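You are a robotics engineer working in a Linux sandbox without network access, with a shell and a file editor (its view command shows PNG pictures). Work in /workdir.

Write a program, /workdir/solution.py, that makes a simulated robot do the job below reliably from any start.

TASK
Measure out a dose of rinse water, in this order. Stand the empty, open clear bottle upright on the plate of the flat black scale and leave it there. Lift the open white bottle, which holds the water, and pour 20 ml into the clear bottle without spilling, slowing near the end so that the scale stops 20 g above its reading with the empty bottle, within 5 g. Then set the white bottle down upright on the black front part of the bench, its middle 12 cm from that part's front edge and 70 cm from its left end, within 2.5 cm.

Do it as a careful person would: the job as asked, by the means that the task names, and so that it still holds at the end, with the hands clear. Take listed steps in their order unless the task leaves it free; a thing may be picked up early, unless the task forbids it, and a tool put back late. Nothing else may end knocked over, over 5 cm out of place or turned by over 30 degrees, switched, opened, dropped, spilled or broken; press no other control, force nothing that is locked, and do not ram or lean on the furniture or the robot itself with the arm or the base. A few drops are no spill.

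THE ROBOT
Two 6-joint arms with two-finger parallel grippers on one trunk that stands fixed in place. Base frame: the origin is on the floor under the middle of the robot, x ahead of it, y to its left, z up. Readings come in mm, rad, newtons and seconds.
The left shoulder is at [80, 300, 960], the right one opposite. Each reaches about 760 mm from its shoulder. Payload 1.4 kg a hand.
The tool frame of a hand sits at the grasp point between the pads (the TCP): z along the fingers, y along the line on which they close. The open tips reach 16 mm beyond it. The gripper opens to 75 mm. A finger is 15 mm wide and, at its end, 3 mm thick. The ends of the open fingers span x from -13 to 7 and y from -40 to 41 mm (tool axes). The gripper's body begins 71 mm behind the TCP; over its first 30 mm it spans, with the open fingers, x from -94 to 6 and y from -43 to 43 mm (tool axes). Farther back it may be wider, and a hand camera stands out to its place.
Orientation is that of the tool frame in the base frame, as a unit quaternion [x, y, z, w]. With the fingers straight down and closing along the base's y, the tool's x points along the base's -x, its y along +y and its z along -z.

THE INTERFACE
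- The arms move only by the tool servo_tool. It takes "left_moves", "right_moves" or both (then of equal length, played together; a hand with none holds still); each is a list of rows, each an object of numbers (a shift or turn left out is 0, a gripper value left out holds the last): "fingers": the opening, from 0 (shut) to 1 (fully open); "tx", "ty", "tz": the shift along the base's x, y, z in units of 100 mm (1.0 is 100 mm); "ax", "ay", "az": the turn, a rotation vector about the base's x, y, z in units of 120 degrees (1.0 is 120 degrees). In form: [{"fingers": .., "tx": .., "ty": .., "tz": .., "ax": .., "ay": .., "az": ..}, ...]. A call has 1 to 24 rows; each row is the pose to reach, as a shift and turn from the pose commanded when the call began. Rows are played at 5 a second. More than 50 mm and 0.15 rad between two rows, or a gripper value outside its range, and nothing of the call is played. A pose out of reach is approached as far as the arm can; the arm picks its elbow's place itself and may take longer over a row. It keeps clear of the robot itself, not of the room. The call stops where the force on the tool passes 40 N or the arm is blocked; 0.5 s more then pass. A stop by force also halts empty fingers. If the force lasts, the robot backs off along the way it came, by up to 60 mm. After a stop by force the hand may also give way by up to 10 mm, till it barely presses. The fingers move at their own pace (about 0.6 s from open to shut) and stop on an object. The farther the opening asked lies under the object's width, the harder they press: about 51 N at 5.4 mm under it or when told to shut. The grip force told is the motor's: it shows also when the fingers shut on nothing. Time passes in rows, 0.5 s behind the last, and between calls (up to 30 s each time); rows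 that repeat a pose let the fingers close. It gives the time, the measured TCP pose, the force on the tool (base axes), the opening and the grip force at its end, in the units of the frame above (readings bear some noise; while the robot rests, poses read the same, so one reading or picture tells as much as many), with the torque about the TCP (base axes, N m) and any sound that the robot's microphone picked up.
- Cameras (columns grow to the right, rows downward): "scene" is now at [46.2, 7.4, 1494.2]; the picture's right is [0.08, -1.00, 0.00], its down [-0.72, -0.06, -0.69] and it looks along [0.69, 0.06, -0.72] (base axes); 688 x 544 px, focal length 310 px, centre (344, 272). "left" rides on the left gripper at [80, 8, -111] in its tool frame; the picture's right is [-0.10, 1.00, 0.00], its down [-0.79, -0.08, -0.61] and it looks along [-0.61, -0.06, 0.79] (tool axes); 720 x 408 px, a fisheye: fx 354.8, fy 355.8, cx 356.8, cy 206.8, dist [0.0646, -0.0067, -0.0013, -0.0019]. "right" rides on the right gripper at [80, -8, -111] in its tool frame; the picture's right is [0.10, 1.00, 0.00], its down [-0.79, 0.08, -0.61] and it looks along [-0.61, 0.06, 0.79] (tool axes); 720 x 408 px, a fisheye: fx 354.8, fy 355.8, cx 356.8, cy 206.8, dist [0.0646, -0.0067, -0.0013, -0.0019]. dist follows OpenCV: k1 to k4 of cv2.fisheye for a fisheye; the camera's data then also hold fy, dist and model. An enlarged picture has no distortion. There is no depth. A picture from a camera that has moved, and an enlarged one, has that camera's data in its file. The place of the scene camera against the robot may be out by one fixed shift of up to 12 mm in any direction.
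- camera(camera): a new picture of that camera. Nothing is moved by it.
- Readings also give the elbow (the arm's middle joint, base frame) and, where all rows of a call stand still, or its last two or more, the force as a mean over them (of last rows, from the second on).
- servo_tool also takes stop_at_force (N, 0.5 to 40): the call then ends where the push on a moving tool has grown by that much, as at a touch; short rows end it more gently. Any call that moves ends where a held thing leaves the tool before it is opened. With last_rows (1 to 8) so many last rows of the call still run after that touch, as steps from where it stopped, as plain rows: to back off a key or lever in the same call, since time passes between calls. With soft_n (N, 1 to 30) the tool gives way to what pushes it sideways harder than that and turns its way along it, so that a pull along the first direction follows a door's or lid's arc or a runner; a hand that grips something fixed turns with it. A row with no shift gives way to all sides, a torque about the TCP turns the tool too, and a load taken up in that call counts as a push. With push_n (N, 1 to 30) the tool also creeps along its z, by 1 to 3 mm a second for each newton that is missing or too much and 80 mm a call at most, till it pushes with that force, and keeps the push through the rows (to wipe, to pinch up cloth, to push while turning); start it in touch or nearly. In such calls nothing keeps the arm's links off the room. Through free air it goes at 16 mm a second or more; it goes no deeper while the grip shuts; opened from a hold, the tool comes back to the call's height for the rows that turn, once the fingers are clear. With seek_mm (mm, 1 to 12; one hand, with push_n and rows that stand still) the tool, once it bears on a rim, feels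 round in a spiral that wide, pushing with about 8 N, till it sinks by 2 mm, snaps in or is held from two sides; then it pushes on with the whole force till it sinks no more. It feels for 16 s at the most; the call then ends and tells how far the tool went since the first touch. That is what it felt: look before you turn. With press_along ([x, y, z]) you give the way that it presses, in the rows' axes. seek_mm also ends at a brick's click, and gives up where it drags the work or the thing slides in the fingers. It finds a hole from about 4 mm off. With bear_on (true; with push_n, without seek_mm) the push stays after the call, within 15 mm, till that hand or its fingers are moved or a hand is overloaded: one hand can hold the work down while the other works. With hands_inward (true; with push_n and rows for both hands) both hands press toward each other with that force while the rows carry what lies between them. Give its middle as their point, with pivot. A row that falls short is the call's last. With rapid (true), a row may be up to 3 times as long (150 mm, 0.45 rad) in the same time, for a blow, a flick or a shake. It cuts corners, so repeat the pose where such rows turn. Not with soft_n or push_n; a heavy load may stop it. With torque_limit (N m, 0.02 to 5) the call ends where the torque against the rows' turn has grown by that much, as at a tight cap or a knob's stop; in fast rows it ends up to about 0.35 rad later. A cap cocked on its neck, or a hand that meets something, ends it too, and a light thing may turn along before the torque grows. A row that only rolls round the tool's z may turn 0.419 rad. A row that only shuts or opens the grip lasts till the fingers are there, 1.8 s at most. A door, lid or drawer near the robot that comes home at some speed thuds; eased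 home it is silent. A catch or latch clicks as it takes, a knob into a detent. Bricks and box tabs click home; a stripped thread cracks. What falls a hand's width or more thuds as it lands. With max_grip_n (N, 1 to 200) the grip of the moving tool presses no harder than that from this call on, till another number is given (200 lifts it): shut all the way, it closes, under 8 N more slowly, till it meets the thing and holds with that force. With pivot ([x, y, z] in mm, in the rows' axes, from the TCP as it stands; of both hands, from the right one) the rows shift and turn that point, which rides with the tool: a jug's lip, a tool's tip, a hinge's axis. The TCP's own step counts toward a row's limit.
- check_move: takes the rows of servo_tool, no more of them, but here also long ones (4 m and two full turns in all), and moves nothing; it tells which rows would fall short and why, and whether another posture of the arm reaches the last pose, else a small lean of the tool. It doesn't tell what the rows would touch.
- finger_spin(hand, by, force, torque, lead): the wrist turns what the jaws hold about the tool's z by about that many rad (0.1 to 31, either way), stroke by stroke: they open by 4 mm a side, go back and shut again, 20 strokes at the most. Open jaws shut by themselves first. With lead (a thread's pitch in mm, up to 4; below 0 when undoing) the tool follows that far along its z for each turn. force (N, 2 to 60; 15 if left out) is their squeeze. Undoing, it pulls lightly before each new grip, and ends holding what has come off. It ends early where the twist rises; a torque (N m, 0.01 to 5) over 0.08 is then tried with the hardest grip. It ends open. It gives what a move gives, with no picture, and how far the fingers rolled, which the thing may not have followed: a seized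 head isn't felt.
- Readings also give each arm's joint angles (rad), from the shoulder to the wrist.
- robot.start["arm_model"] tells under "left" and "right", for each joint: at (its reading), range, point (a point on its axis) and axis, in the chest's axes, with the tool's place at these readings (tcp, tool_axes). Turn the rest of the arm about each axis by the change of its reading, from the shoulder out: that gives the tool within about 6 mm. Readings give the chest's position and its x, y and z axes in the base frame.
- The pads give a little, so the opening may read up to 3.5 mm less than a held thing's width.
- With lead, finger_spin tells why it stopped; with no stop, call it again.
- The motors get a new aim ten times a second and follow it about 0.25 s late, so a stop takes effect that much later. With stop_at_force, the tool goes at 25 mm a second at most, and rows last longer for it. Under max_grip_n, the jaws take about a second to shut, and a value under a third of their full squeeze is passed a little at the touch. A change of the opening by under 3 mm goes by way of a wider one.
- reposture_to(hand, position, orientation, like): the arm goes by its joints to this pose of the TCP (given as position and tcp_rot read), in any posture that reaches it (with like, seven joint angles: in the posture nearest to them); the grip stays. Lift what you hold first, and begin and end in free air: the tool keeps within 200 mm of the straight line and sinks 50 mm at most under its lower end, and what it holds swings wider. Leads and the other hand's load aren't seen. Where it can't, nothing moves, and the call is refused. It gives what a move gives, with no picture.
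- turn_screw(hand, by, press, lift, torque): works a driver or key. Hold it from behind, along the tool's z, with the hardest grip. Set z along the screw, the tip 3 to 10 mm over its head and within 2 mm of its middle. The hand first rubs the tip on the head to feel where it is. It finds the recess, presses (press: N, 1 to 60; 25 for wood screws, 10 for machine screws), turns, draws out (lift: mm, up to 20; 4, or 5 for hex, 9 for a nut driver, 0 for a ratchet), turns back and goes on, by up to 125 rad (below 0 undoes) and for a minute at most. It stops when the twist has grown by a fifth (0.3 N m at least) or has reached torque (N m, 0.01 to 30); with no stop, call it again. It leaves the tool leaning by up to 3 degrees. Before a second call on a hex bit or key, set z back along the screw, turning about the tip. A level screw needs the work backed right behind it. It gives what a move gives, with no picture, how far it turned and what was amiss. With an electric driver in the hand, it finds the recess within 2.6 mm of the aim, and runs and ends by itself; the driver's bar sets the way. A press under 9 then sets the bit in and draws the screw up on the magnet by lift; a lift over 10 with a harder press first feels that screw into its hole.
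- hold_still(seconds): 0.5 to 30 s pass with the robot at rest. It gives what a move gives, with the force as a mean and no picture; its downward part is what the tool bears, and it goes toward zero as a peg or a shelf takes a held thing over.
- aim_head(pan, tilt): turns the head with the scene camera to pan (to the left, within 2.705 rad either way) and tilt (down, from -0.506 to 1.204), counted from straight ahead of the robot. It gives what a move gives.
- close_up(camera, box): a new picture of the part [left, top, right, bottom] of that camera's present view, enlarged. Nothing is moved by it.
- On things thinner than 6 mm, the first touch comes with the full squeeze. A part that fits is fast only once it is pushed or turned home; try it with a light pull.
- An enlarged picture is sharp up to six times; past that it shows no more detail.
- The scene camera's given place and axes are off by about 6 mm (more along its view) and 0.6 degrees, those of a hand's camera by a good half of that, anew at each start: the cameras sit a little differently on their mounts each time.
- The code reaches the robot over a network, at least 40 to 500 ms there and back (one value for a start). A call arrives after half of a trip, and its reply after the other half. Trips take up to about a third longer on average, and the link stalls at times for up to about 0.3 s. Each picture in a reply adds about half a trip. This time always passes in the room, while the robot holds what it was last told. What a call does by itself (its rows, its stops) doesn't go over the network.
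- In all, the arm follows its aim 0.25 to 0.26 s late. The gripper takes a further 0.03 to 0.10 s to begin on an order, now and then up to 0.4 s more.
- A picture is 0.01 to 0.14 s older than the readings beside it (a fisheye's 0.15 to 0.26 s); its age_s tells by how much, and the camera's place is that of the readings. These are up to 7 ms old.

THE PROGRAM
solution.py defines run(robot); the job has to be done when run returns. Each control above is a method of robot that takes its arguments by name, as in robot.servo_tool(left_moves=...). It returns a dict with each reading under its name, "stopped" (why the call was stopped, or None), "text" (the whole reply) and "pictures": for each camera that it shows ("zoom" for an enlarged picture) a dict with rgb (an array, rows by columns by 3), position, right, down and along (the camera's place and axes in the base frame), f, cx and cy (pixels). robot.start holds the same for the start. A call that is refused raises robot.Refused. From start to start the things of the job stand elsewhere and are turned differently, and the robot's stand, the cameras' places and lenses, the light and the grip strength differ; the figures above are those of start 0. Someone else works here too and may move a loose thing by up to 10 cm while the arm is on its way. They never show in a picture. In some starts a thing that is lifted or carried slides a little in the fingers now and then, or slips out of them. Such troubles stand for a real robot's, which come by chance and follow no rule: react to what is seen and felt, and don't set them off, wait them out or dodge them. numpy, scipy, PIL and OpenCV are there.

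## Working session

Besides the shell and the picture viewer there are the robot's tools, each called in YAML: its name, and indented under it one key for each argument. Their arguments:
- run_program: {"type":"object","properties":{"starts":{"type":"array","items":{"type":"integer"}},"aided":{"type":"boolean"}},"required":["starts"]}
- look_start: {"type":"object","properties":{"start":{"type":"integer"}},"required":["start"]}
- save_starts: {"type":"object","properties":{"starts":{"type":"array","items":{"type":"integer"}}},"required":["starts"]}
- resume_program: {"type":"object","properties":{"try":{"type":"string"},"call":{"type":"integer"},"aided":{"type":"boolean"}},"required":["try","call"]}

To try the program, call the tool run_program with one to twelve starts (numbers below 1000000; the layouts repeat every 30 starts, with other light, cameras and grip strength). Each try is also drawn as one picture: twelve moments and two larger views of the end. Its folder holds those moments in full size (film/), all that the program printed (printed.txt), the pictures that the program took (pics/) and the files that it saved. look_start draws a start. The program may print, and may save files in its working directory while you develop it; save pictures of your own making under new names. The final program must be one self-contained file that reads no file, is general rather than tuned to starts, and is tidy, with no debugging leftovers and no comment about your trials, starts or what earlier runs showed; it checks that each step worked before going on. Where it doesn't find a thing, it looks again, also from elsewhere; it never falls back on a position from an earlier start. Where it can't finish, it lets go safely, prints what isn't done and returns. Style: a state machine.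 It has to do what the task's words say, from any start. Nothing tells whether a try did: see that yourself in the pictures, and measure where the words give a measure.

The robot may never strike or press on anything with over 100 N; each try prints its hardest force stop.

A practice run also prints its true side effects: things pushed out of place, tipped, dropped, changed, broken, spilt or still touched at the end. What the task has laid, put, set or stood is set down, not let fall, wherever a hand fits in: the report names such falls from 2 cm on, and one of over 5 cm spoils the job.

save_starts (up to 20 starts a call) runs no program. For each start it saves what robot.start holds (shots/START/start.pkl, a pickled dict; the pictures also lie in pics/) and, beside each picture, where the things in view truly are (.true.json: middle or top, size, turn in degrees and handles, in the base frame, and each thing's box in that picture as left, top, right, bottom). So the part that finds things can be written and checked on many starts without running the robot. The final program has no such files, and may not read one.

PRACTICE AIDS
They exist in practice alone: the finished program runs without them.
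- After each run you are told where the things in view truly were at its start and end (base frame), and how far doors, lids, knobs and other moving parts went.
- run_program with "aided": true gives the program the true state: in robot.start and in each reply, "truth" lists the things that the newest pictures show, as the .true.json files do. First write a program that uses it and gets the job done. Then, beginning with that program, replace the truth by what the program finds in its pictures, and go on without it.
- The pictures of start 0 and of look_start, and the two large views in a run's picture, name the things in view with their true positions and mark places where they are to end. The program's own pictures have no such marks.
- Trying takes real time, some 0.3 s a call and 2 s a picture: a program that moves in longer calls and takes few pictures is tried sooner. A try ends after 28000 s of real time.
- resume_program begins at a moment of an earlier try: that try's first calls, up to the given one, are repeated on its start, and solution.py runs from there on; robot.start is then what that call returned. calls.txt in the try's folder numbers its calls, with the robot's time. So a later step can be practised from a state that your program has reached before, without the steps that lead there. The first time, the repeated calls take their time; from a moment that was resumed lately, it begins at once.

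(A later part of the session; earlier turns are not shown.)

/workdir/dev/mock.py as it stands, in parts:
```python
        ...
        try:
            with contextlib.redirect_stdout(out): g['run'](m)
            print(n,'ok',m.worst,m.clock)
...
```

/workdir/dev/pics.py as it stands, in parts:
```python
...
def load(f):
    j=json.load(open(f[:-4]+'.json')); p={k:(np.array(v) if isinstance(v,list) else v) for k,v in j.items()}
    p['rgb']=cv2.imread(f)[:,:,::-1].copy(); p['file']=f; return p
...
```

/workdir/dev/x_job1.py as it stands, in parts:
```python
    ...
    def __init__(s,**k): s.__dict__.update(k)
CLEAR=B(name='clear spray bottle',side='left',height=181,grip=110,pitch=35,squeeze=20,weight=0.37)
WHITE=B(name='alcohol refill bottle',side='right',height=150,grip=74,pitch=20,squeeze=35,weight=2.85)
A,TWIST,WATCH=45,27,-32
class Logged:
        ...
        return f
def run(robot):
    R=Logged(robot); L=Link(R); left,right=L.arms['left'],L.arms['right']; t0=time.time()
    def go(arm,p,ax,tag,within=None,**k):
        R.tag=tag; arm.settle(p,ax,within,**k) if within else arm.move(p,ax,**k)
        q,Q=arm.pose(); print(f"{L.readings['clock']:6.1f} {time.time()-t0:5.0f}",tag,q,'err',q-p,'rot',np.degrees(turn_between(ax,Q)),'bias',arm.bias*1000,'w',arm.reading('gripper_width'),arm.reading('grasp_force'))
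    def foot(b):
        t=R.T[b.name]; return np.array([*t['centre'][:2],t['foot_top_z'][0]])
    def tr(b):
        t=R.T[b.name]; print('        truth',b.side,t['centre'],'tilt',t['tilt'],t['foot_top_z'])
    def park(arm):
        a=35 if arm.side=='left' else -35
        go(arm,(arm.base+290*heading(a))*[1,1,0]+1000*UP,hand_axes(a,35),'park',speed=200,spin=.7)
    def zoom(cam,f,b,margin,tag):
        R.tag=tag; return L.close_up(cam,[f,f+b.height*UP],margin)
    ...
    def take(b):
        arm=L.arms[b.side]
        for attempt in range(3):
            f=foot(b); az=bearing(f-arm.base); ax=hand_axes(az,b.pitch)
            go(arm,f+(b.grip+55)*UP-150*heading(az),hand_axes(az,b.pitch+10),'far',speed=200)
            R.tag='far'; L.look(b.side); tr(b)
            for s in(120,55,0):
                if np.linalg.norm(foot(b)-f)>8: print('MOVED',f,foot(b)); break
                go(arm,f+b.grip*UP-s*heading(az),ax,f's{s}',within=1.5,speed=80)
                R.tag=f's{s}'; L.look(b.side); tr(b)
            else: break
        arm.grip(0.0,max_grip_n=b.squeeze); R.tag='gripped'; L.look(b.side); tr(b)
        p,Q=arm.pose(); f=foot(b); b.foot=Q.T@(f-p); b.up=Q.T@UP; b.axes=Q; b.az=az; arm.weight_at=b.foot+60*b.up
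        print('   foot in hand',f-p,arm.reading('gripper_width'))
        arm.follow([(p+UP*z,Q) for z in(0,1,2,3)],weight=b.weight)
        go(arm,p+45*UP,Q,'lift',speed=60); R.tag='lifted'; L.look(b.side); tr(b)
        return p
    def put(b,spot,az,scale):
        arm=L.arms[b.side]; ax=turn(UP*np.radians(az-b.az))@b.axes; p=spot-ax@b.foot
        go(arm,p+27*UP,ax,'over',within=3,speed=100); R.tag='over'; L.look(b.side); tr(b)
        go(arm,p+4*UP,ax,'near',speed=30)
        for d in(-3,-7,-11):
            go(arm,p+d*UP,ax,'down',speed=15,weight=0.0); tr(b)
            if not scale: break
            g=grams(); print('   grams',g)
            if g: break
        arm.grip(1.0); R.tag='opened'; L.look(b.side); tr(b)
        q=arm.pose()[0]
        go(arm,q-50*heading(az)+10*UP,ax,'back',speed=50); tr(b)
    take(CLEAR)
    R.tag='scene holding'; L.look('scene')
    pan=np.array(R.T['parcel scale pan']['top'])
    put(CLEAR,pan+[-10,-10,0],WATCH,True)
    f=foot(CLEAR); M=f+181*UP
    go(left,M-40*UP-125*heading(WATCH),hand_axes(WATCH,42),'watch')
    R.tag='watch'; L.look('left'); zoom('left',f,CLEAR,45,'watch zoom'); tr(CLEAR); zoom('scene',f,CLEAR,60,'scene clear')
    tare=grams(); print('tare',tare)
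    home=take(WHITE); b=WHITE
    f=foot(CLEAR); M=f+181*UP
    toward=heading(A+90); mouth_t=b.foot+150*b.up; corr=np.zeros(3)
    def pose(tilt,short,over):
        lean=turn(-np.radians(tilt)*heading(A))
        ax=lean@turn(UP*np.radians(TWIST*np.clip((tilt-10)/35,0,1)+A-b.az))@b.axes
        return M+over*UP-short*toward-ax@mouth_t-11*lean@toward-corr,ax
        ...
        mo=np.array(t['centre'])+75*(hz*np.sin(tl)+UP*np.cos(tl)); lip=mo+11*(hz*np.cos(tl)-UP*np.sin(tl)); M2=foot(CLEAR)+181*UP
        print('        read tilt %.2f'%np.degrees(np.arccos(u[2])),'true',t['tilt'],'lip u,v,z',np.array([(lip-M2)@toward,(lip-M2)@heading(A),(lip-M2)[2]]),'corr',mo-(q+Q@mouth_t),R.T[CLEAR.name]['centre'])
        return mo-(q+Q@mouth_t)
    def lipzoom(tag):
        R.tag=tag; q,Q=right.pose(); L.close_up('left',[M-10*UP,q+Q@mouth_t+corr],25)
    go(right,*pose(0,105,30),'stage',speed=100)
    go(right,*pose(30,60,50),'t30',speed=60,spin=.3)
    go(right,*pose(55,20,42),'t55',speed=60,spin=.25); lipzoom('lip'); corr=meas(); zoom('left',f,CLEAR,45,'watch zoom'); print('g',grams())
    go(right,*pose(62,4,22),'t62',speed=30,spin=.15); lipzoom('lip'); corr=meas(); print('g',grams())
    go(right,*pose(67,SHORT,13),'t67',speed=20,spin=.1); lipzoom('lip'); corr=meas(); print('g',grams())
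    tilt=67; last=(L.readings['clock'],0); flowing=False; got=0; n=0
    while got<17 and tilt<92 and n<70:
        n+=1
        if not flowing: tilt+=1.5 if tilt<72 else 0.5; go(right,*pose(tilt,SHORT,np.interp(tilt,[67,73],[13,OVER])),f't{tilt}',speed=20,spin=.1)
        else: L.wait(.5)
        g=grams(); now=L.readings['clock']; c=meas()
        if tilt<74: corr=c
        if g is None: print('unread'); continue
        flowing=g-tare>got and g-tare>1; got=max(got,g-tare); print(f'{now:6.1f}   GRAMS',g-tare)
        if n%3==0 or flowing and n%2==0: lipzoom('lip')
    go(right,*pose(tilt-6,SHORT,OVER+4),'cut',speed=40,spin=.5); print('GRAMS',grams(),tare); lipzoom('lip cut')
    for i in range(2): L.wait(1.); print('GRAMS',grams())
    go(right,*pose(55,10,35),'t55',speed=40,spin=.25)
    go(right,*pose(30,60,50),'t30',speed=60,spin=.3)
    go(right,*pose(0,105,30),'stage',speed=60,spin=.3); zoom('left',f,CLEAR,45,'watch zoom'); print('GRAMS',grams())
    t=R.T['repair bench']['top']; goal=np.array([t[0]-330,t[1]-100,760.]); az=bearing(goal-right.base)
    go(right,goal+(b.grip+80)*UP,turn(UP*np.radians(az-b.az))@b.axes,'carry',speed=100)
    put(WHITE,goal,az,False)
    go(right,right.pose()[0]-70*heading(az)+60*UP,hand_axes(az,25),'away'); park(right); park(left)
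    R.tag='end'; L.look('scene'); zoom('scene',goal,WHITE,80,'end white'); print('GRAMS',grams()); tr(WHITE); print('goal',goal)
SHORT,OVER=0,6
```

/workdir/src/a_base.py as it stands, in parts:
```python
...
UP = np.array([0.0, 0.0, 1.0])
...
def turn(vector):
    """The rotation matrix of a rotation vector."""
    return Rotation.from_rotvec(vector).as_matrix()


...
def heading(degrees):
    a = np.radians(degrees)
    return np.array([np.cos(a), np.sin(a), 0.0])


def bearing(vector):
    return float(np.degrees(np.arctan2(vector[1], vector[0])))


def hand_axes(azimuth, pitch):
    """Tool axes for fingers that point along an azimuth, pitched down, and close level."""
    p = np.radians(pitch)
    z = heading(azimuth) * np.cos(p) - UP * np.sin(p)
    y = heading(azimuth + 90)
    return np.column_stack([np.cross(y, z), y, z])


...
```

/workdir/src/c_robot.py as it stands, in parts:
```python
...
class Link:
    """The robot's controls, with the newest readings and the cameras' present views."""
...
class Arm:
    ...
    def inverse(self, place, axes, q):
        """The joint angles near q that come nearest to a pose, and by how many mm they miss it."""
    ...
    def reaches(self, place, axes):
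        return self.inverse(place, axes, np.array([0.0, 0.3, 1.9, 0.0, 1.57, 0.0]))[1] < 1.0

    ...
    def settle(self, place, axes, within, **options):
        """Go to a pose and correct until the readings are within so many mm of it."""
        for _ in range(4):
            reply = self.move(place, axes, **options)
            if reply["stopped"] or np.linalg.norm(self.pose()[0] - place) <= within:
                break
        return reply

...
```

```bash
cd /workdir; cat > dev/k4.py <<'E'
import sys,pickle; sys.path.insert(0,'/workdir/dev')
exec(open('/workdir/src/a_base.py').read()+open('/workdir/src/c_robot.py').read())
class R: start=pickle.load(open('shots/8/start.pkl','rb'))
L=Link(R); arm=L.arms['right']
np.set_printoptions(precision=2,suppress=True,linewidth=220)
def pose(M,A,tilt,short,over,psi,H=74):
    lean=turn(-np.radians(tilt)*heading(A)); toward=heading(A+90)
    ax=lean@hand_axes(A+psi,20)
    return M+over*UP-short*toward-lean@UP*(150-H)-11*lean@toward,ax
for pan in [(654,55),(669,70),(518,96),(518,3),(584,-30)]:
  M=np.array([*pan,959.])
  for A in (35,45,55):
    print(pan,'A',A)
    for tilt,short,over in[(0,105,30),(30,60,50),(55,20,42),(67,0,13),(80,0,6),(95,0,6)]:
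        o=[]
        for psi in(-25,-10,0,10,20,27,35):
            p,ax=pose(M,A,tilt,short,over,psi); q,m=arm.inverse(p,ax,np.array([0.3,.8,1.2,0,1.3,-.5]))
            o.append(f'{q[2]:.2f}' if m<1 else f'x{m:3.0f}')
        print('   ',tilt,*o,q)
E
python3 dev/k4.py | head -64
```

```text
(654, 55) A 35
    0 0.89 0.93 0.88 0.73 x 42 x 31 x247 [ 0.21  1.47  0.42  0.74  0.65 -0.5 ]
    30 1.05 1.07 1.01 0.86 0.54 x 42 x264 [ 0.31  1.34  0.42  1.04  1.04 -0.94]
    55 1.10 1.17 1.13 1.01 0.78 x  8 x 97 [ 0.43  1.32  0.42  0.96  1.4  -1.2 ]
    67 1.07 1.20 1.19 1.11 0.94 0.72 x 15 [ 0.5   1.31  0.42  0.77  1.59 -1.32]
    80 1.02 1.20 1.21 1.15 0.99 0.80 x 44 [ 0.53  1.24  0.42  0.64  1.76 -1.47]
    95 0.96 1.18 1.22 1.17 1.04 0.88 0.53 [ 0.58  1.16  0.53  0.46  1.94 -1.67]
(654, 55) A 45
    0 0.67 0.58 x  7 x161 x167 x329 x459 [ 0.2   1.72  0.42  1.5   0.51 -0.69]
    30 1.00 0.95 0.81 0.47 x122 x286 x418 [ 0.29  1.54  0.42  1.5   0.9  -1.09]
    55 1.11 1.14 1.07 0.91 0.56 x 21 x281 [ 0.4   1.32  0.42  1.13  1.25 -1.33]
    67 1.11 1.21 1.18 1.08 0.88 0.61 x177 [ 0.46  1.18  0.42  0.71  1.43 -1.45]
    80 1.04 1.20 1.21 1.14 0.97 0.78 x 95 [ 0.5   1.2   0.42  0.59  1.59 -1.6 ]
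    95 0.96 1.18 1.22 1.18 1.06 0.91 0.62 [ 0.54  1.12  0.62  0.37  1.76 -1.78]
(654, 55) A 55
    0 x 17 x152 x252 x321 x484 x495 x502 [ 0.21  1.85  0.42  1.5   0.41 -0.97]
    30 0.88 0.72 x 36 x210 x320 x443 x463 [ 0.29  1.65  0.42  1.5   0.78 -1.28]
    55 1.08 1.06 0.95 0.71 x 21 x205 x395 [ 0.38  1.45  0.42  1.5   1.11 -1.48]
    67 1.10 1.17 1.12 1.00 0.74 x 88 x220 [ 0.44  1.28  0.42  0.88  1.27 -1.58]
    80 1.02 1.16 1.16 1.07 0.89 0.66 x144 [ 0.47  1.21  0.42  0.63  1.42 -1.72]
    95 0.90 1.13 1.17 1.14 1.02 0.88 0.59 [ 0.5   1.13  0.59  0.37  1.58 -1.89]
(669, 70) A 35
    0 0.58 0.67 0.57 x  7 x146 x108 x312 [ 0.22  1.53  0.42  0.89  0.66 -0.48]
    30 0.82 0.86 0.77 0.54 x 92 x240 x411 [ 0.33  1.48  0.42  1.5   1.05 -0.92]
    55 0.88 0.97 0.93 0.77 x 37 x110 x293 [ 0.44  1.34  0.42  1.12  1.41 -1.19]
    67 0.84 1.01 1.00 0.90 0.65 x 11 x221 [ 0.51  1.28  0.42  0.84  1.59 -1.31]
    80 0.77 1.01 1.02 0.94 0.74 x 27 x187 [ 0.54  1.29  0.42  0.75  1.76 -1.47]
    95 0.69 0.99 1.03 0.98 0.81 0.54 x150 [ 0.58  1.3   0.42  0.62  1.95 -1.66]
(669, 70) A 45
    0 x 92 x135 x189 x260 x275 x483 x495 [ 0.22  1.76  0.42  1.5   0.53 -0.67]
    30 0.74 0.68 x  9 x162 x244 x419 x459 [ 0.31  1.59  0.42  1.5   0.91 -1.08]
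    55 0.90 0.94 0.85 0.62 x 46 x116 x407 [ 0.42  1.44  0.42  1.5   1.26 -1.33]
    67 0.89 1.02 0.99 0.86 0.55 x106 x184 [ 0.48  1.42  0.42  0.99  1.43 -1.44]
    80 0.81 1.01 1.02 0.93 0.71 x 49 x179 [ 0.51  1.36  0.42  0.79  1.6  -1.59]
    95 0.69 0.99 1.03 0.99 0.83 0.61 x 93 [ 0.55  1.37  0.42  0.63  1.77 -1.78]
(669, 70) A 55
    0 x232 x 71 x300 x376 x520 x529 x534 [ 0.23  1.88  0.42  1.5   0.42 -0.94]
    30 0.56 x131 x 27 x183 x466 x482 x500 [ 0.3   1.69  0.42  1.5   0.79 -1.26]
    55 0.85 0.84 0.68 x 13 x209 x323 x439 [ 0.39  1.51  0.42  1.5   1.12 -1.47]
    67 0.89 0.97 0.92 0.75 x 90 x171 x308 [ 0.45  1.37  0.42  1.08  1.28 -1.57]
    80 0.78 0.96 0.96 0.86 0.58 x132 x135 [ 0.48  1.41  0.42  0.87  1.43 -1.71]
    95 0.59 0.93 0.98 0.94 0.79 0.56 x155 [ 0.51  1.22  0.42  0.49  1.59 -1.89]
(518, 96) A 35
    0 1.65 1.71 1.71 1.68 1.60 1.53 1.41 [ 0.34  0.79  1.41 -0.12  0.76 -0.39]
    30 1.68 1.73 1.71 1.66 1.56 1.47 1.32 [ 0.47  0.67  1.32  0.24  1.16 -0.82]
    55 1.67 1.74 1.73 1.67 1.56 1.45 1.30 [ 0.63  0.65  1.3   0.32  1.55 -1.07]
    67 1.63 1.74 1.75 1.70 1.60 1.49 1.35 [ 0.71  0.68  1.35  0.24  1.75 -1.18]
    80 x  8 1.74 1.75 1.71 1.61 1.50 1.35 [ 0.75  0.69  1.35  0.21  1.93 -1.33]
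    95 x 39 1.73 1.76 1.72 1.62 1.51 1.35 [ 0.8   0.71  1.35  0.15  2.12 -1.53]
(518, 96) A 45
    0 1.58 1.60 1.56 1.48 1.36 1.24 1.04 [ 0.33  0.98  1.04  0.2   0.6  -0.56]
    30 1.68 1.68 1.64 1.55 1.42 1.28 1.07 [ 0.45  0.81  1.07  0.42  1.01 -0.97]
    55 1.71 1.75 1.72 1.64 1.51 1.39 1.20 [ 0.59  0.7   1.2   0.37  1.39 -1.21]
    67 1.69 1.78 1.77 1.71 1.60 1.49 1.33 [ 0.66  0.69  1.33  0.23  1.58 -1.32]
    80 x  2 1.77 1.78 1.74 1.63 1.53 1.38 [ 0.71  0.68  1.38  0.16  1.75 -1.47]
    95 x 34 1.76 1.79 1.76 1.67 1.57 1.43 [ 0.76  0.67  1.43  0.05  1.95 -1.66]
(518, 96) A 55
    0 1.48 1.44 1.36 1.23 1.02 0.78 x134 [ 0.33  1.32  0.42  0.8   0.47 -0.79]
    30 1.64 1.61 1.53 1.41 1.21 1.02 0.64 [ 0.43  1.03  0.64  0.73  0.87 -1.14]
    55 1.72 1.73 1.68 1.58 1.43 1.28 1.06 [ 0.55  0.78  1.06  0.47  1.23 -1.35]
    67 1.72 1.78 1.76 1.69 1.57 1.45 1.27 [ 0.63  0.72  1.27  0.27  1.42 -1.45]
    80 1.67 1.78 1.78 1.73 1.62 1.52 1.36 [ 0.67  0.69  1.36  0.15  1.58 -1.6 ]
    95 x 29 1.76 1.79 1.76 1.68 1.59 1.45 [ 0.72  0.66  1.45 -0.    1.76 -1.78]
(518, 3) A 35
```

```bash
cd /workdir; cat dev/k3.py; python3 dev/k3.py | head -40
```

```text
from kin import *
from scipy.spatial import ConvexHull
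np.set_printoptions(precision=1,suppress=True,linewidth=200)
def pour(a,p,th,psi):
    T=tool(a,p,th); up=T@tool(a,p).T@np.array([0,0,1.])
    return Rot.from_rotvec(up*np.radians(psi)).as_matrix()@T,up
w=33.6
V=np.array([(x,-0+s*(w+t),z) for s in (1,) for x,t,z in [(-13,0,16),(7,0,16),(-13,3,16),(7,3,16),(-94,0,-71),(6,0,-71),(-94,24,-71),(6,24,-71),(-90,0,-57),(-90,22,-57)]])
rng=np.random.default_rng(0); H=ConvexHull(V); W=rng.dirichlet([.5,.5,.5],1500)
F=np.vstack([W@V[s] for s in H.simplices]); F=np.vstack([F,F*[1,-1,1]])
prof=np.array([(0,181),(12,181),(12,163),(24.5,155),(30.5,146),(32.5,137),(32.5,0)])
PP=np.vstack([np.linspace(prof[i],prof[i+1],60) for i in range(len(prof)-1)])
from scipy.spatial import cKDTree
kt=cKDTree(PP)
def sd(P):
    r=np.hypot(P[:,0],P[:,1]); z=P[:,2]+181
    d=kt.query(np.c_[r,z])[0]; ins=(z<181)&(r<np.interp(z,prof[:0:-1,1]+np.arange(6)*1e-6,prof[:0:-1,0]))
    return np.where(ins,-d,d).min()
wp=np.array([(12,150),(12,133),(27,120),(33.5,103),(33.5,0)]); WP=np.vstack([np.linspace(wp[i],wp[i+1],40) for i in range(4)])
def clear(p,Hh,th,psi,dz,back=3):
    T,up=pour(0,p,th,psi); dn=np.array([0,np.cos(np.radians(th)),-np.sin(np.radians(th))])
    tcp=np.array([0,-back,dz])-12*dn-(150-Hh)*up
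    return sd(tcp+F@T.T), sd(tcp+(WP[:,1:]-Hh)*up+WP[:,:1]*dn)
print('calib',[clear(20,80,th,0,dz)[0].round(1) for th,dz in [(45,32),(55,25),(61,26),(64,20),(70,19),(79,18.5),(85,17)]])
for p,Hh in [(20,80),(20,68),(15,78),(25,58),(30,48)]:
    for psi in [0,15,20,25,30]:
        print(p,Hh,psi,np.array([clear(p,Hh,th,psi,dz)[0] for th,dz in [(45,30),(55,22),(65,14),(70,11),(75,8),(80,6),(90,6)]]))
print('bottle',np.array([clear(p,Hh,th,psi,dz)[1] for th,dz in [(45,30),(55,22),(65,14),(70,11),(75,8),(80,6),(90,6)]]))
calib [np.float64(-11.3), np.float64(-11.8), np.float64(-10.8), np.float64(-10.0), np.float64(-8.5), np.float64(-6.2), np.float64(-5.0)]
20 80 0 [-11.6 -11.9 -10.9 -11.3 -12.6 -13.6 -12.9]
20 80 15 [-5.4 -2.9 -4.2 -4.5 -5.3 -5.4 -3.3]
20 80 20 [-4.8 -2.6 -2.5 -2.3 -2.7 -2.5  0.1]
20 80 25 [-4.7 -1.6 -0.6 -0.1 -0.   0.4  3.6]
20 80 30 [-4.   0.1  1.8  2.7  3.2  3.9  7.3]
20 68 0 [-11.5  -8.4  -9.6 -10.7 -12.2 -13.  -12.1]
20 68 15 [-5.4 -3.4 -3.4 -3.4 -3.8 -3.4 -0.6]
20 68 20 [-5.  -2.  -1.1 -0.6 -0.3  0.5  3.6]
20 68 25 [-3.7  0.2  2.1  3.   3.5  4.4  7.6]
20 68 30 [-2.   3.   5.5  6.5  7.3  8.3 11.7]
15 78 0 [-11.4  -7.7  -7.7  -8.7 -10.  -10.6  -9.3]
15 78 15 [-4.1 -2.2 -2.2 -2.  -2.2 -1.8  1.4]
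15 78 20 [-4.4 -1.4 -0.4  0.3  0.8  1.7  5.3]
15 78 25 [-4.   0.   2.2  3.4  4.2  5.3  9. ]
15 78 30 [-3.   2.2  5.2  6.6  7.5  8.8 12.7]
25 58 0 [-11.8 -10.9 -12.3 -13.6 -15.2 -16.3 -15.9]
25 58 15 [-7.  -5.1 -5.7 -5.9 -6.6 -6.7 -4.5]
25 58 20 [-6.1 -3.4 -3.1 -3.  -2.9 -2.5 -0.1]
25 58 25 [-4.3 -0.9  0.3  0.9  1.1  1.6  4.3]
25 58 30 [-2.   2.3  4.   4.7  5.1  5.8  8.6]
30 48 0 [-11.6 -12.9 -16.  -17.4 -19.2 -20.5 -20.6]
30 48 15 [ -9.   -7.6  -9.   -9.7 -10.8 -11.5 -10.2]
30 48 20 [-8.  -6.  -6.5 -6.8 -7.5 -7.4 -5.6]
30 48 25 [-6.1 -3.5 -3.3 -3.2 -3.2 -3.  -1. ]
30 48 30 [-3.4 -0.2  0.7  1.   1.1  1.4  3.6]
bottle [1.6 5.8 8.  7.3 5.4 4.3 6. ]
```

```bash
cd /workdir; python3 - <<'E'
s=open('dev/x_job1.py').read()
s=s.replace("grip=74,pitch=20,squeeze=35,weight=2.85)","grip=76,pitch=18,squeeze=35,weight=2.85,short=4)").replace("squeeze=20,weight=0.37)","squeeze=20,weight=0.37,short=0)")
s=s.replace("A,TWIST,WATCH=45,27,-32","A,TWIST,WATCH=38,27,-35")
s=s.replace("f+b.grip*UP-s*heading(az),ax,f's{s}'","f+b.grip*UP-max(s,b.short)*heading(az),ax,f's{s}'")
s=s.replace("np.radians(TWIST*np.clip((tilt-10)/35,0,1)+A-b.az)","np.radians(np.interp(tilt,[0,30,55,67],[bearing(M-right.base)-6-A,3,19,TWIST])+A-b.az)")
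s=s.replace("pan+[-10,-10,0]","pan+[-18,-15,0]").replace("pose(62,4,22)","pose(62,4,26)").replace("pose(67,SHORT,13)","pose(67,SHORT,17)").replace("[67,73],[13,OVER]","[67,74],[17,OVER]").replace("SHORT,OVER=0,6","SHORT,OVER=0,8")
s=s.replace("go(right,*pose(tilt-6,SHORT,OVER+4)","go(right,*pose(tilt-6,SHORT,OVER+3)")
open('dev/x_job1.py','w').write(s)
E
cat src/a_base.py src/b1_scale.py src/c_robot.py dev/x_job1.py > solution.py; time python3 dev/mock.py 8 | cut -c1-150 | grep -v truth| head -70;  python3 dev/mock.py $(seq 0 29) | cut -c1-200
```

```text
8 ok {'left': np.float64(1.0908254432713935), 'right': np.float64(0.7808730564436203)} 114.7
   2.9     0 park [ 297.7  466.  1001. ] err [ 0.1 -0.2  1. ] rot [ 0.3 -0.4 -0.2] bias [ 0.4  4.  -2.8  3.5  0.   0. ] w 75 0
   5.8     0 park [ 297.5 -465.7 1001.4] err [-0.1  0.7  1.4] rot [-0.3 -0.4  0.3] bias [ 0.1  5.  -2.3  2.   1.9  0. ] w 75 0
display (array([580.5,  64. , 778. ]), 0.0) 38
   8.3     1 far [492.6 309.5 920.4] err [ 0.5 -1.6 -4.6] rot [-0.   0.8 -0.5] bias [-0.7 -4.   0.9  3.5  0.   0. ] w 75 0
  11.7     1 s120 [524.7 310.6 878.5] err [ 2.6 -1.3  8.5] rot [ 0.1 -1.  -0.6] bias [-0.7  1.9  1.8  0.9  1.4  1.6] w 75 0
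  15.1     1 s55 [587.2 312.1 876.7] err [ 0.2 -1.4  6.7] rot [ 0.1 -0.9 -0.6] bias [-0.7  2.7 -1.   2.8  1.6  1.7] w 75 0
  18.5     2 s0 [642.4 313.5 878.1] err [ 0.4 -1.5  8.1] rot [ 0.1 -0.9 -0.6] bias [-0.7  3.1 -1.   2.6  1.6  1.7] w 75 0
   foot in hand [  -0.4    1.5 -118.6] 66
  22.4     2 lift [643.7 313.5 928.4] err [1.3 0.  5.3] rot [ 0.  -0.6  0. ] bias [-0.7 12.3  5.8  3.5  1.6  1.7] w 66 0
  27.8     2 over [650.5  55.6 931.9] err [0.1 2.1 8.3] rot [-0.3 -0.5  0.7] bias [-1.2  7.2  1.4  3.  -0.5 -1.4] w 66 0
  29.5     2 near [649.3  52.8 888.3] err [ -1.2  -0.7 -12.3] rot [ 0.3  0.7 -0.5] bias [-1.2 -2.6 -0.6  7.   2.8  1.8] w 66 0
  30.4     2 down [651.   55.6 901.1] err [0.5 2.  7.5] rot [-0.2 -0.4  0.7] bias [-1.2  5.2 -2.6  4.7 -0.9 -1.6] w 66 0
   grams 38
  33.6     2 back [610.3  85.6 914.4] err [0.3 1.3 3.3] rot [-0.  -0.4 -0.3] bias [ 0.6  8.7 -3.7  4.9  2.3  1.7] w 75 0
  34.9     2 watch [548.5 131.1 923.1] err [-0.8  2.5 -0.4] rot [0.5 0.2 0.3] bias [ 1.5 10.  -4.3  1.2 -1.1  3.4] w 75 0
tare 38
  38.6     2 far [ 554.3 -137.3  885.8] err [ 1.   2.1 -5.2] rot [-0.3  0.3  0.5] bias [-1.3 -3.8  1.6  3.3  1.9  0. ] w 75 0
  42.0     2 s120 [ 581.2 -128.8  842.6] err [-0.7  1.4  6.6] rot [-0.1 -0.6  0.6] bias [-1.3  3.5 -1.2  3.9  1.7  2. ] w 75 0
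  45.6     2 s55 [ 643.8 -108.3  845.2] err [0.1 1.7 9.2] rot [ 0.1 -1.   0.6] bias [-1.3  4.2 -1.1  1.8  1.7  2.1] w 75 0
  49.0     3 s0 [692.6 -92.4 846.6] err [ 0.4  1.9 10.6] rot [ 0.1 -1.   0.5] bias [-1.3  4.5 -0.9  1.5  1.7  2.1] w 75 0
   foot in hand [  3.4  -0.6 -86.6] 66
  52.7     3 lift [695.6 -91.3 907.7] err [ 3.   1.1 16.1] rot [ 0.6 -1.4 -0. ] bias [-1.3 33.4 18.2 57.4  1.7  2.1] w 66 0
  54.0     3 stage [719.3 -33.  916.8] err [ -0.4   1.3 -13.3] rot [-0.5  0.9  0.4] bias [-1.9 21.6 22.2 55.6  3.9  4. ] w 66 0
  56.5     3 t30 [709.7 -24.2 975.6] err [-1.1 -0.5 12.3] rot [-0.2 -1.2  0.3] bias [-2.1 33.2 17.9 57.   4.3 10.2] w 66 0
  59.2     3 t55 [699.1  -8.3 965.5] err [  2.   -1.7 -12.1] rot [-1.2  0.5 -0.4] bias [-2.2 21.2 22.9 54.5 -2.7 15.9] w 66 0
        read tilt 55.71 true 55.71442236234906 lip u,v,z [-22.3   1.8  29.1] corr [-0. -0. -0.] [np.float64(651.7011339434588), np.float64(56.90180529
g 38
  60.7     3 t62 [689.5   2.  986.4] err [ 0.5 -1.5 17.2] rot [ 0.2 -1.5 -0.3] bias [-2.2 32.4 25.5 53.1 -7.1 19.2] w 66 0
        read tilt 62.80 true 62.79770731504774 lip u,v,z [-5.2 -1.  42.4] corr [-0. -0. -0.] [np.float64(651.7011339434588), np.float64(56.90180529082
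g 38
  62.4     3 t67 [687.8   4.3 950.4] err [  0.2  -1.1 -15.4] rot [-1.   1.1 -0.2] bias [ -2.2  20.5  26.9  50.5 -10.6  20.7] w 66 0
        read tilt 67.13 true 67.1320031150047 lip u,v,z [-1.   0.4  1.4] corr [-0. -0. -0.] [np.float64(651.7011339434588), np.float64(56.901805290821
g 38
  63.7     3 t68.5 [688.    4.6 978.5] err [ 0.2 -0.6 13. ] rot [ 0.5 -1.3 -0.1] bias [ -2.2  32.   21.   57.9 -12.2  21.8] w 66 0
        read tilt 68.91 true 68.91373431196511 lip u,v,z [-0.5 -0.7 27.7] corr [-0. -0. -0.] [np.float64(651.7011339434588), np.float64(56.90180529082
  63.7   GRAMS 0
  65.0     3 t70.0 [687.8   4.3 947.6] err [ -0.2  -0.6 -17.6] rot [-0.8  1.2 -0.1] bias [ -2.2  20.4  21.   57.9 -13.6  22.1] w 66 0
        read tilt 69.90 true 69.90372046336202 lip u,v,z [-0.3  0.1 -4.4] corr [-0. -0. -0.] [np.float64(651.7011339434588), np.float64(56.90180529082
  65.0   GRAMS 0
  66.5     3 t71.5 [688.    4.3 979.2] err [-0.1 -0.3 14.3] rot [ 0.6 -1.2 -0. ] bias [ -2.2  31.9  17.9  61.7 -14.   22.6] w 66 0
        read tilt 71.78 true 71.77776109070786 lip u,v,z [-0.1 -0.8 25.3] corr [-0. -0. -0.] [np.float64(651.7011339434588), np.float64(56.90180529082
  66.5   GRAMS 0
  67.8     4 t73.0 [688.2   4.2 948.2] err [ -0.1  -0.3 -16.5] rot [-0.7  1.1 -0. ] bias [ -2.2  20.4  16.3  62.6 -14.9  22.7] w 66 0
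        read tilt 72.87 true 72.86961011624753 lip u,v,z [-0.2  0.3 -7.1] corr [-0. -0. -0.] [np.float64(651.7011339434588), np.float64(56.90180529082
  67.8   GRAMS 0
  69.3     4 t73.5 [688.3   4.3 980.4] err [-0.1 -0.1 15.9] rot [ 0.7 -1.2 -0. ] bias [ -2.2  32.   16.3  62.6 -14.9  22.7] w 66 0
        read tilt 73.74 true 73.73665955067045 lip u,v,z [-0.  -0.6 24.3] corr [-0. -0. -0.] [np.float64(651.7011339434588), np.float64(56.90180529082
  69.3   GRAMS 0
  70.6     4 t74.0 [688.4   4.2 948.6] err [ -0.   -0.1 -15.9] rot [-0.7  1.1 -0. ] bias [ -2.2  20.4  16.3  62.6 -14.9  22.7] w 66 0
        read tilt 73.86 true 73.86051857192692 lip u,v,z [-0.1  0.4 -7.9] corr [-0. -0. -0.] [np.float64(651.7011339434588), np.float64(56.90180529082
  70.6   GRAMS 0
  72.1     4 t74.5 [688.4   4.2 981.3] err [-0.  -0.1 16.2] rot [ 0.7 -1.3 -0. ] bias [ -2.2  32.   16.3  62.6 -14.9  22.7] w 66 0
        read tilt 74.75 true 74.74927481897271 lip u,v,z [-0.1 -0.5 24. ] corr [-0. -0. -0.] [np.float64(651.7011339434588), np.float64(56.90180529082
  72.1   GRAMS 0
  73.4     4 t75.0 [688.5   4.1 949.7] err [  0.   -0.1 -15.9] rot [-0.7  1.1 -0. ] bias [ -2.2  20.4  16.3  62.6 -14.9  22.7] w 66 0
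        read tilt 74.87 true 74.87449013293684 lip u,v,z [-0.1  0.4 -7.9] corr [-0. -0. -0.] [np.float64(651.7011339434588), np.float64(56.90180529082
  73.4   GRAMS 0
  74.9     4 t75.5 [688.5   4.  982.4] err [-0.  -0.2 16.2] rot [ 0.7 -1.3 -0. ] bias [ -2.2  32.   16.3  62.6 -14.9  22.7] w 66 0
        read tilt 75.76 true 75.75529132357141 lip u,v,z [-0.1 -0.5 24. ] corr [-0. -0. -0.] [np.float64(651.7011339434588), np.float64(56.90180529082
  74.9   GRAMS 0
  76.2     4 t76.0 [688.6   4.  950.8] err [  0.1  -0.2 -15.9] rot [-0.7  1.1 -0. ] bias [ -2.2  20.4  16.3  62.6 -14.9  22.7] w 66 0
        read tilt 75.89 true 75.8878778605554 lip u,v,z [-0.2  0.3 -7.9] corr [-0. -0. -0.] [np.float64(651.7011339434588), np.float64(56.901805290821
  76.2   GRAMS 0
  77.7     4 t76.5 [688.5   3.9 983.5] err [-0.  -0.2 16.2] rot [ 0.7 -1.3 -0. ] bias [ -2.2  32.   16.3  62.6 -14.9  22.7] w 66 0
        read tilt 76.76 true 76.76072449136487 lip u,v,z [-0.2 -0.5 24. ] corr [-0. -0. -0.] [np.float64(651.7011339434588), np.float64(56.90180529082
  77.7   GRAMS 6
        read tilt 76.76 true 76.76072449136487 lip u,v,z [-0.2 -0.5 24. ] corr [-0. -0. -0.] [np.float64(651.7011339434588), np.float64(56.90180529082
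  78.2   GRAMS 6
  79.5     4 t77.0 [688.6   3.9 952. ] err [  0.1  -0.2 -15.9] rot [-0.7  1.1 -0.1] bias [ -2.2  20.4  16.3  62.6 -14.9  22.7] w 66 0
0 ok {'left': np.float64(1.4994234399060966), 'right': np.float64(1.1202666694230772)} 109.69999999999995
1 FAIL Trouble('the right arm cannot reach [ 400. -207.  824.]') ['        truth right [np.float64(447.2104434988288), np.float64(-195.1842574722223), np.float64(807.7155242710871)] tilt 5.31130112233
2 ok {'left': np.float64(1.4327411015818194), 'right': np.float64(1.2041855533452286)} 109.49999999999996
3 FAIL Trouble('the right arm cannot reach [ 398. -247.  827.]') ['        truth right [np.float64(446.3897106142709), np.float64(-241.33339317449736), np.float64(808.2130164085977)] tilt 5.2833855032
4 ok {'left': np.float64(1.401477944359766), 'right': np.float64(1.1650451962317336)} 110.09999999999997
5 ok {'left': np.float64(1.5297982522812563), 'right': np.float64(1.7193748716680286)} 108.39999999999999
6 FAIL Trouble('the right arm cannot reach [ 398. -247.  825.]') ['        truth right [np.float64(446.48327222679217), np.float64(-241.28422099997653), np.float64(808.2565231540377)] tilt 5.298995580
7 ok {'left': np.float64(1.4076593925014118), 'right': np.float64(1.1744910245491)} 109.69999999999996
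8 ok {'left': np.float64(1.0908254432713935), 'right': np.float64(0.7808730564436203)} 114.7
9 ok {'left': np.float64(1.4026666639651861), 'right': np.float64(1.306712461991549)} 112.30000000000001
10 ok {'left': np.float64(2.0026299450522878), 'right': np.float64(1.6679508613743124)} 109.49999999999999
11 FAIL Trouble('the right arm cannot reach [ 395. -206.  826.]') ['        truth right [np.float64(446.64018774524067), np.float64(-193.27681272701474), np.float64(807.6786081095116)] tilt 5.38674886
12 ok {'left': np.float64(1.781293181470867), 'right': np.float64(1.4039983899302289)} 107.69999999999995
13 ok {'left': np.float64(1.6744396770528343), 'right': np.float64(1.5834174617268781)} 111.4
14 ok {'left': np.float64(1.1301774757926792), 'right': np.float64(1.2213453905962512)} 110.79999999999998
15 ok {'left': np.float64(1.374067425907249), 'right': np.float64(1.4527702470102013)} 110.4
16 FAIL Trouble('the right arm cannot reach [ 395. -206.  826.]') ['        truth right [np.float64(446.5374002684874), np.float64(-192.95206766599716), np.float64(807.7614088832463)] tilt 5.384877506
17 ok {'left': np.float64(1.2369811118477696), 'right': np.float64(1.3282365151775954)} 111.19999999999999
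18 ok {'left': np.float64(1.4397405736412647), 'right': np.float64(1.2076462933294279)} 109.09999999999997
19 ok {'left': np.float64(1.4119370013029418), 'right': np.float64(1.2830210882501634)} 112.2
20 ok {'left': np.float64(1.6663046337190592), 'right': np.float64(1.7371052575079622)} 109.19999999999999
21 ok {'left': np.float64(1.317305442576676), 'right': np.float64(1.3979492040616373)} 111.20000000000002
22 ok {'left': np.float64(1.0022471305121683), 'right': np.float64(1.102004732408654)} 110.79999999999998
23 ok {'left': np.float64(1.2361910676514603), 'right': np.float64(1.3205171921344012)} 110.69999999999999
24 ok {'left': np.float64(1.6311410909141868), 'right': np.float64(1.4175650348696684)} 111.10000000000001
25 ok {'left': np.float64(1.089630948405169), 'right': np.float64(0.7806473776233442)} 114.5
26 ok {'left': np.float64(1.667425631169185), 'right': np.float64(1.592557381849015)} 110.9
27 ok {'left': np.float64(1.2393480481636245), 'right': np.float64(1.4483464277427687)} 108.39999999999996
28 ok {'left': np.float64(1.4068587221671816), 'right': np.float64(1.4787738024885193)} 111.00000000000001
29 ok {'left': np.float64(1.2675350675549493), 'right': np.float64(1.00751218224592)} 113.09999999999998
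real	0m8.425s
user	0m4.584s
sys	0m0.220s
```

```bash
cd /workdir; python3 - <<'E'
s=open('dev/x_job1.py').read()
s=s.replace("        R.tag=tag; arm.settle(","        while not arm.reaches(p,ax) and p[2]<900: p=p+5*UP\n        R.tag=tag; arm.settle(")
s=s.replace("q-50*heading(az)+10*UP","q-50*heading(az)+25*UP")
s=s.replace("""def run(robot):
    R=Logged""","""def run(robot):
    try: job(robot)
    except Exception:
        import traceback; print(traceback.format_exc())
def job(robot):
    R=Logged""")
open('dev/x_job1.py','w').write(s)
E
sed -i "s/g\['run'\](m)/g.get('job',g['run'])(m)/" dev/mock.py
cat src/a_base.py src/b1_scale.py src/c_robot.py dev/x_job1.py > solution.py; python3 dev/mock.py 1 3 6 11 16| cut -c1-200
```

```text
1 ok {'left': np.float64(1.8919847861169063), 'right': np.float64(1.8322801318041235)} 110.10000000000001
3 FAIL Trouble('the right arm cannot reach [ 357. -254.  873.]') ['        truth right [np.float64(446.3897106142709), np.float64(-241.33339317449736), np.float64(808.2130164085977)] tilt 5.2833855032
6 FAIL Trouble('the right arm cannot reach [ 357. -254.  871.]') ['        truth right [np.float64(446.48327222679217), np.float64(-241.28422099997653), np.float64(808.2565231540377)] tilt 5.298995580
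11 ok {'left': np.float64(1.6173911555441582), 'right': np.float64(1.6881052371545366)} 110.80000000000001
16 ok {'left': np.float64(1.6754827265162835), 'right': np.float64(1.7404684527218197)} 108.69999999999999
```

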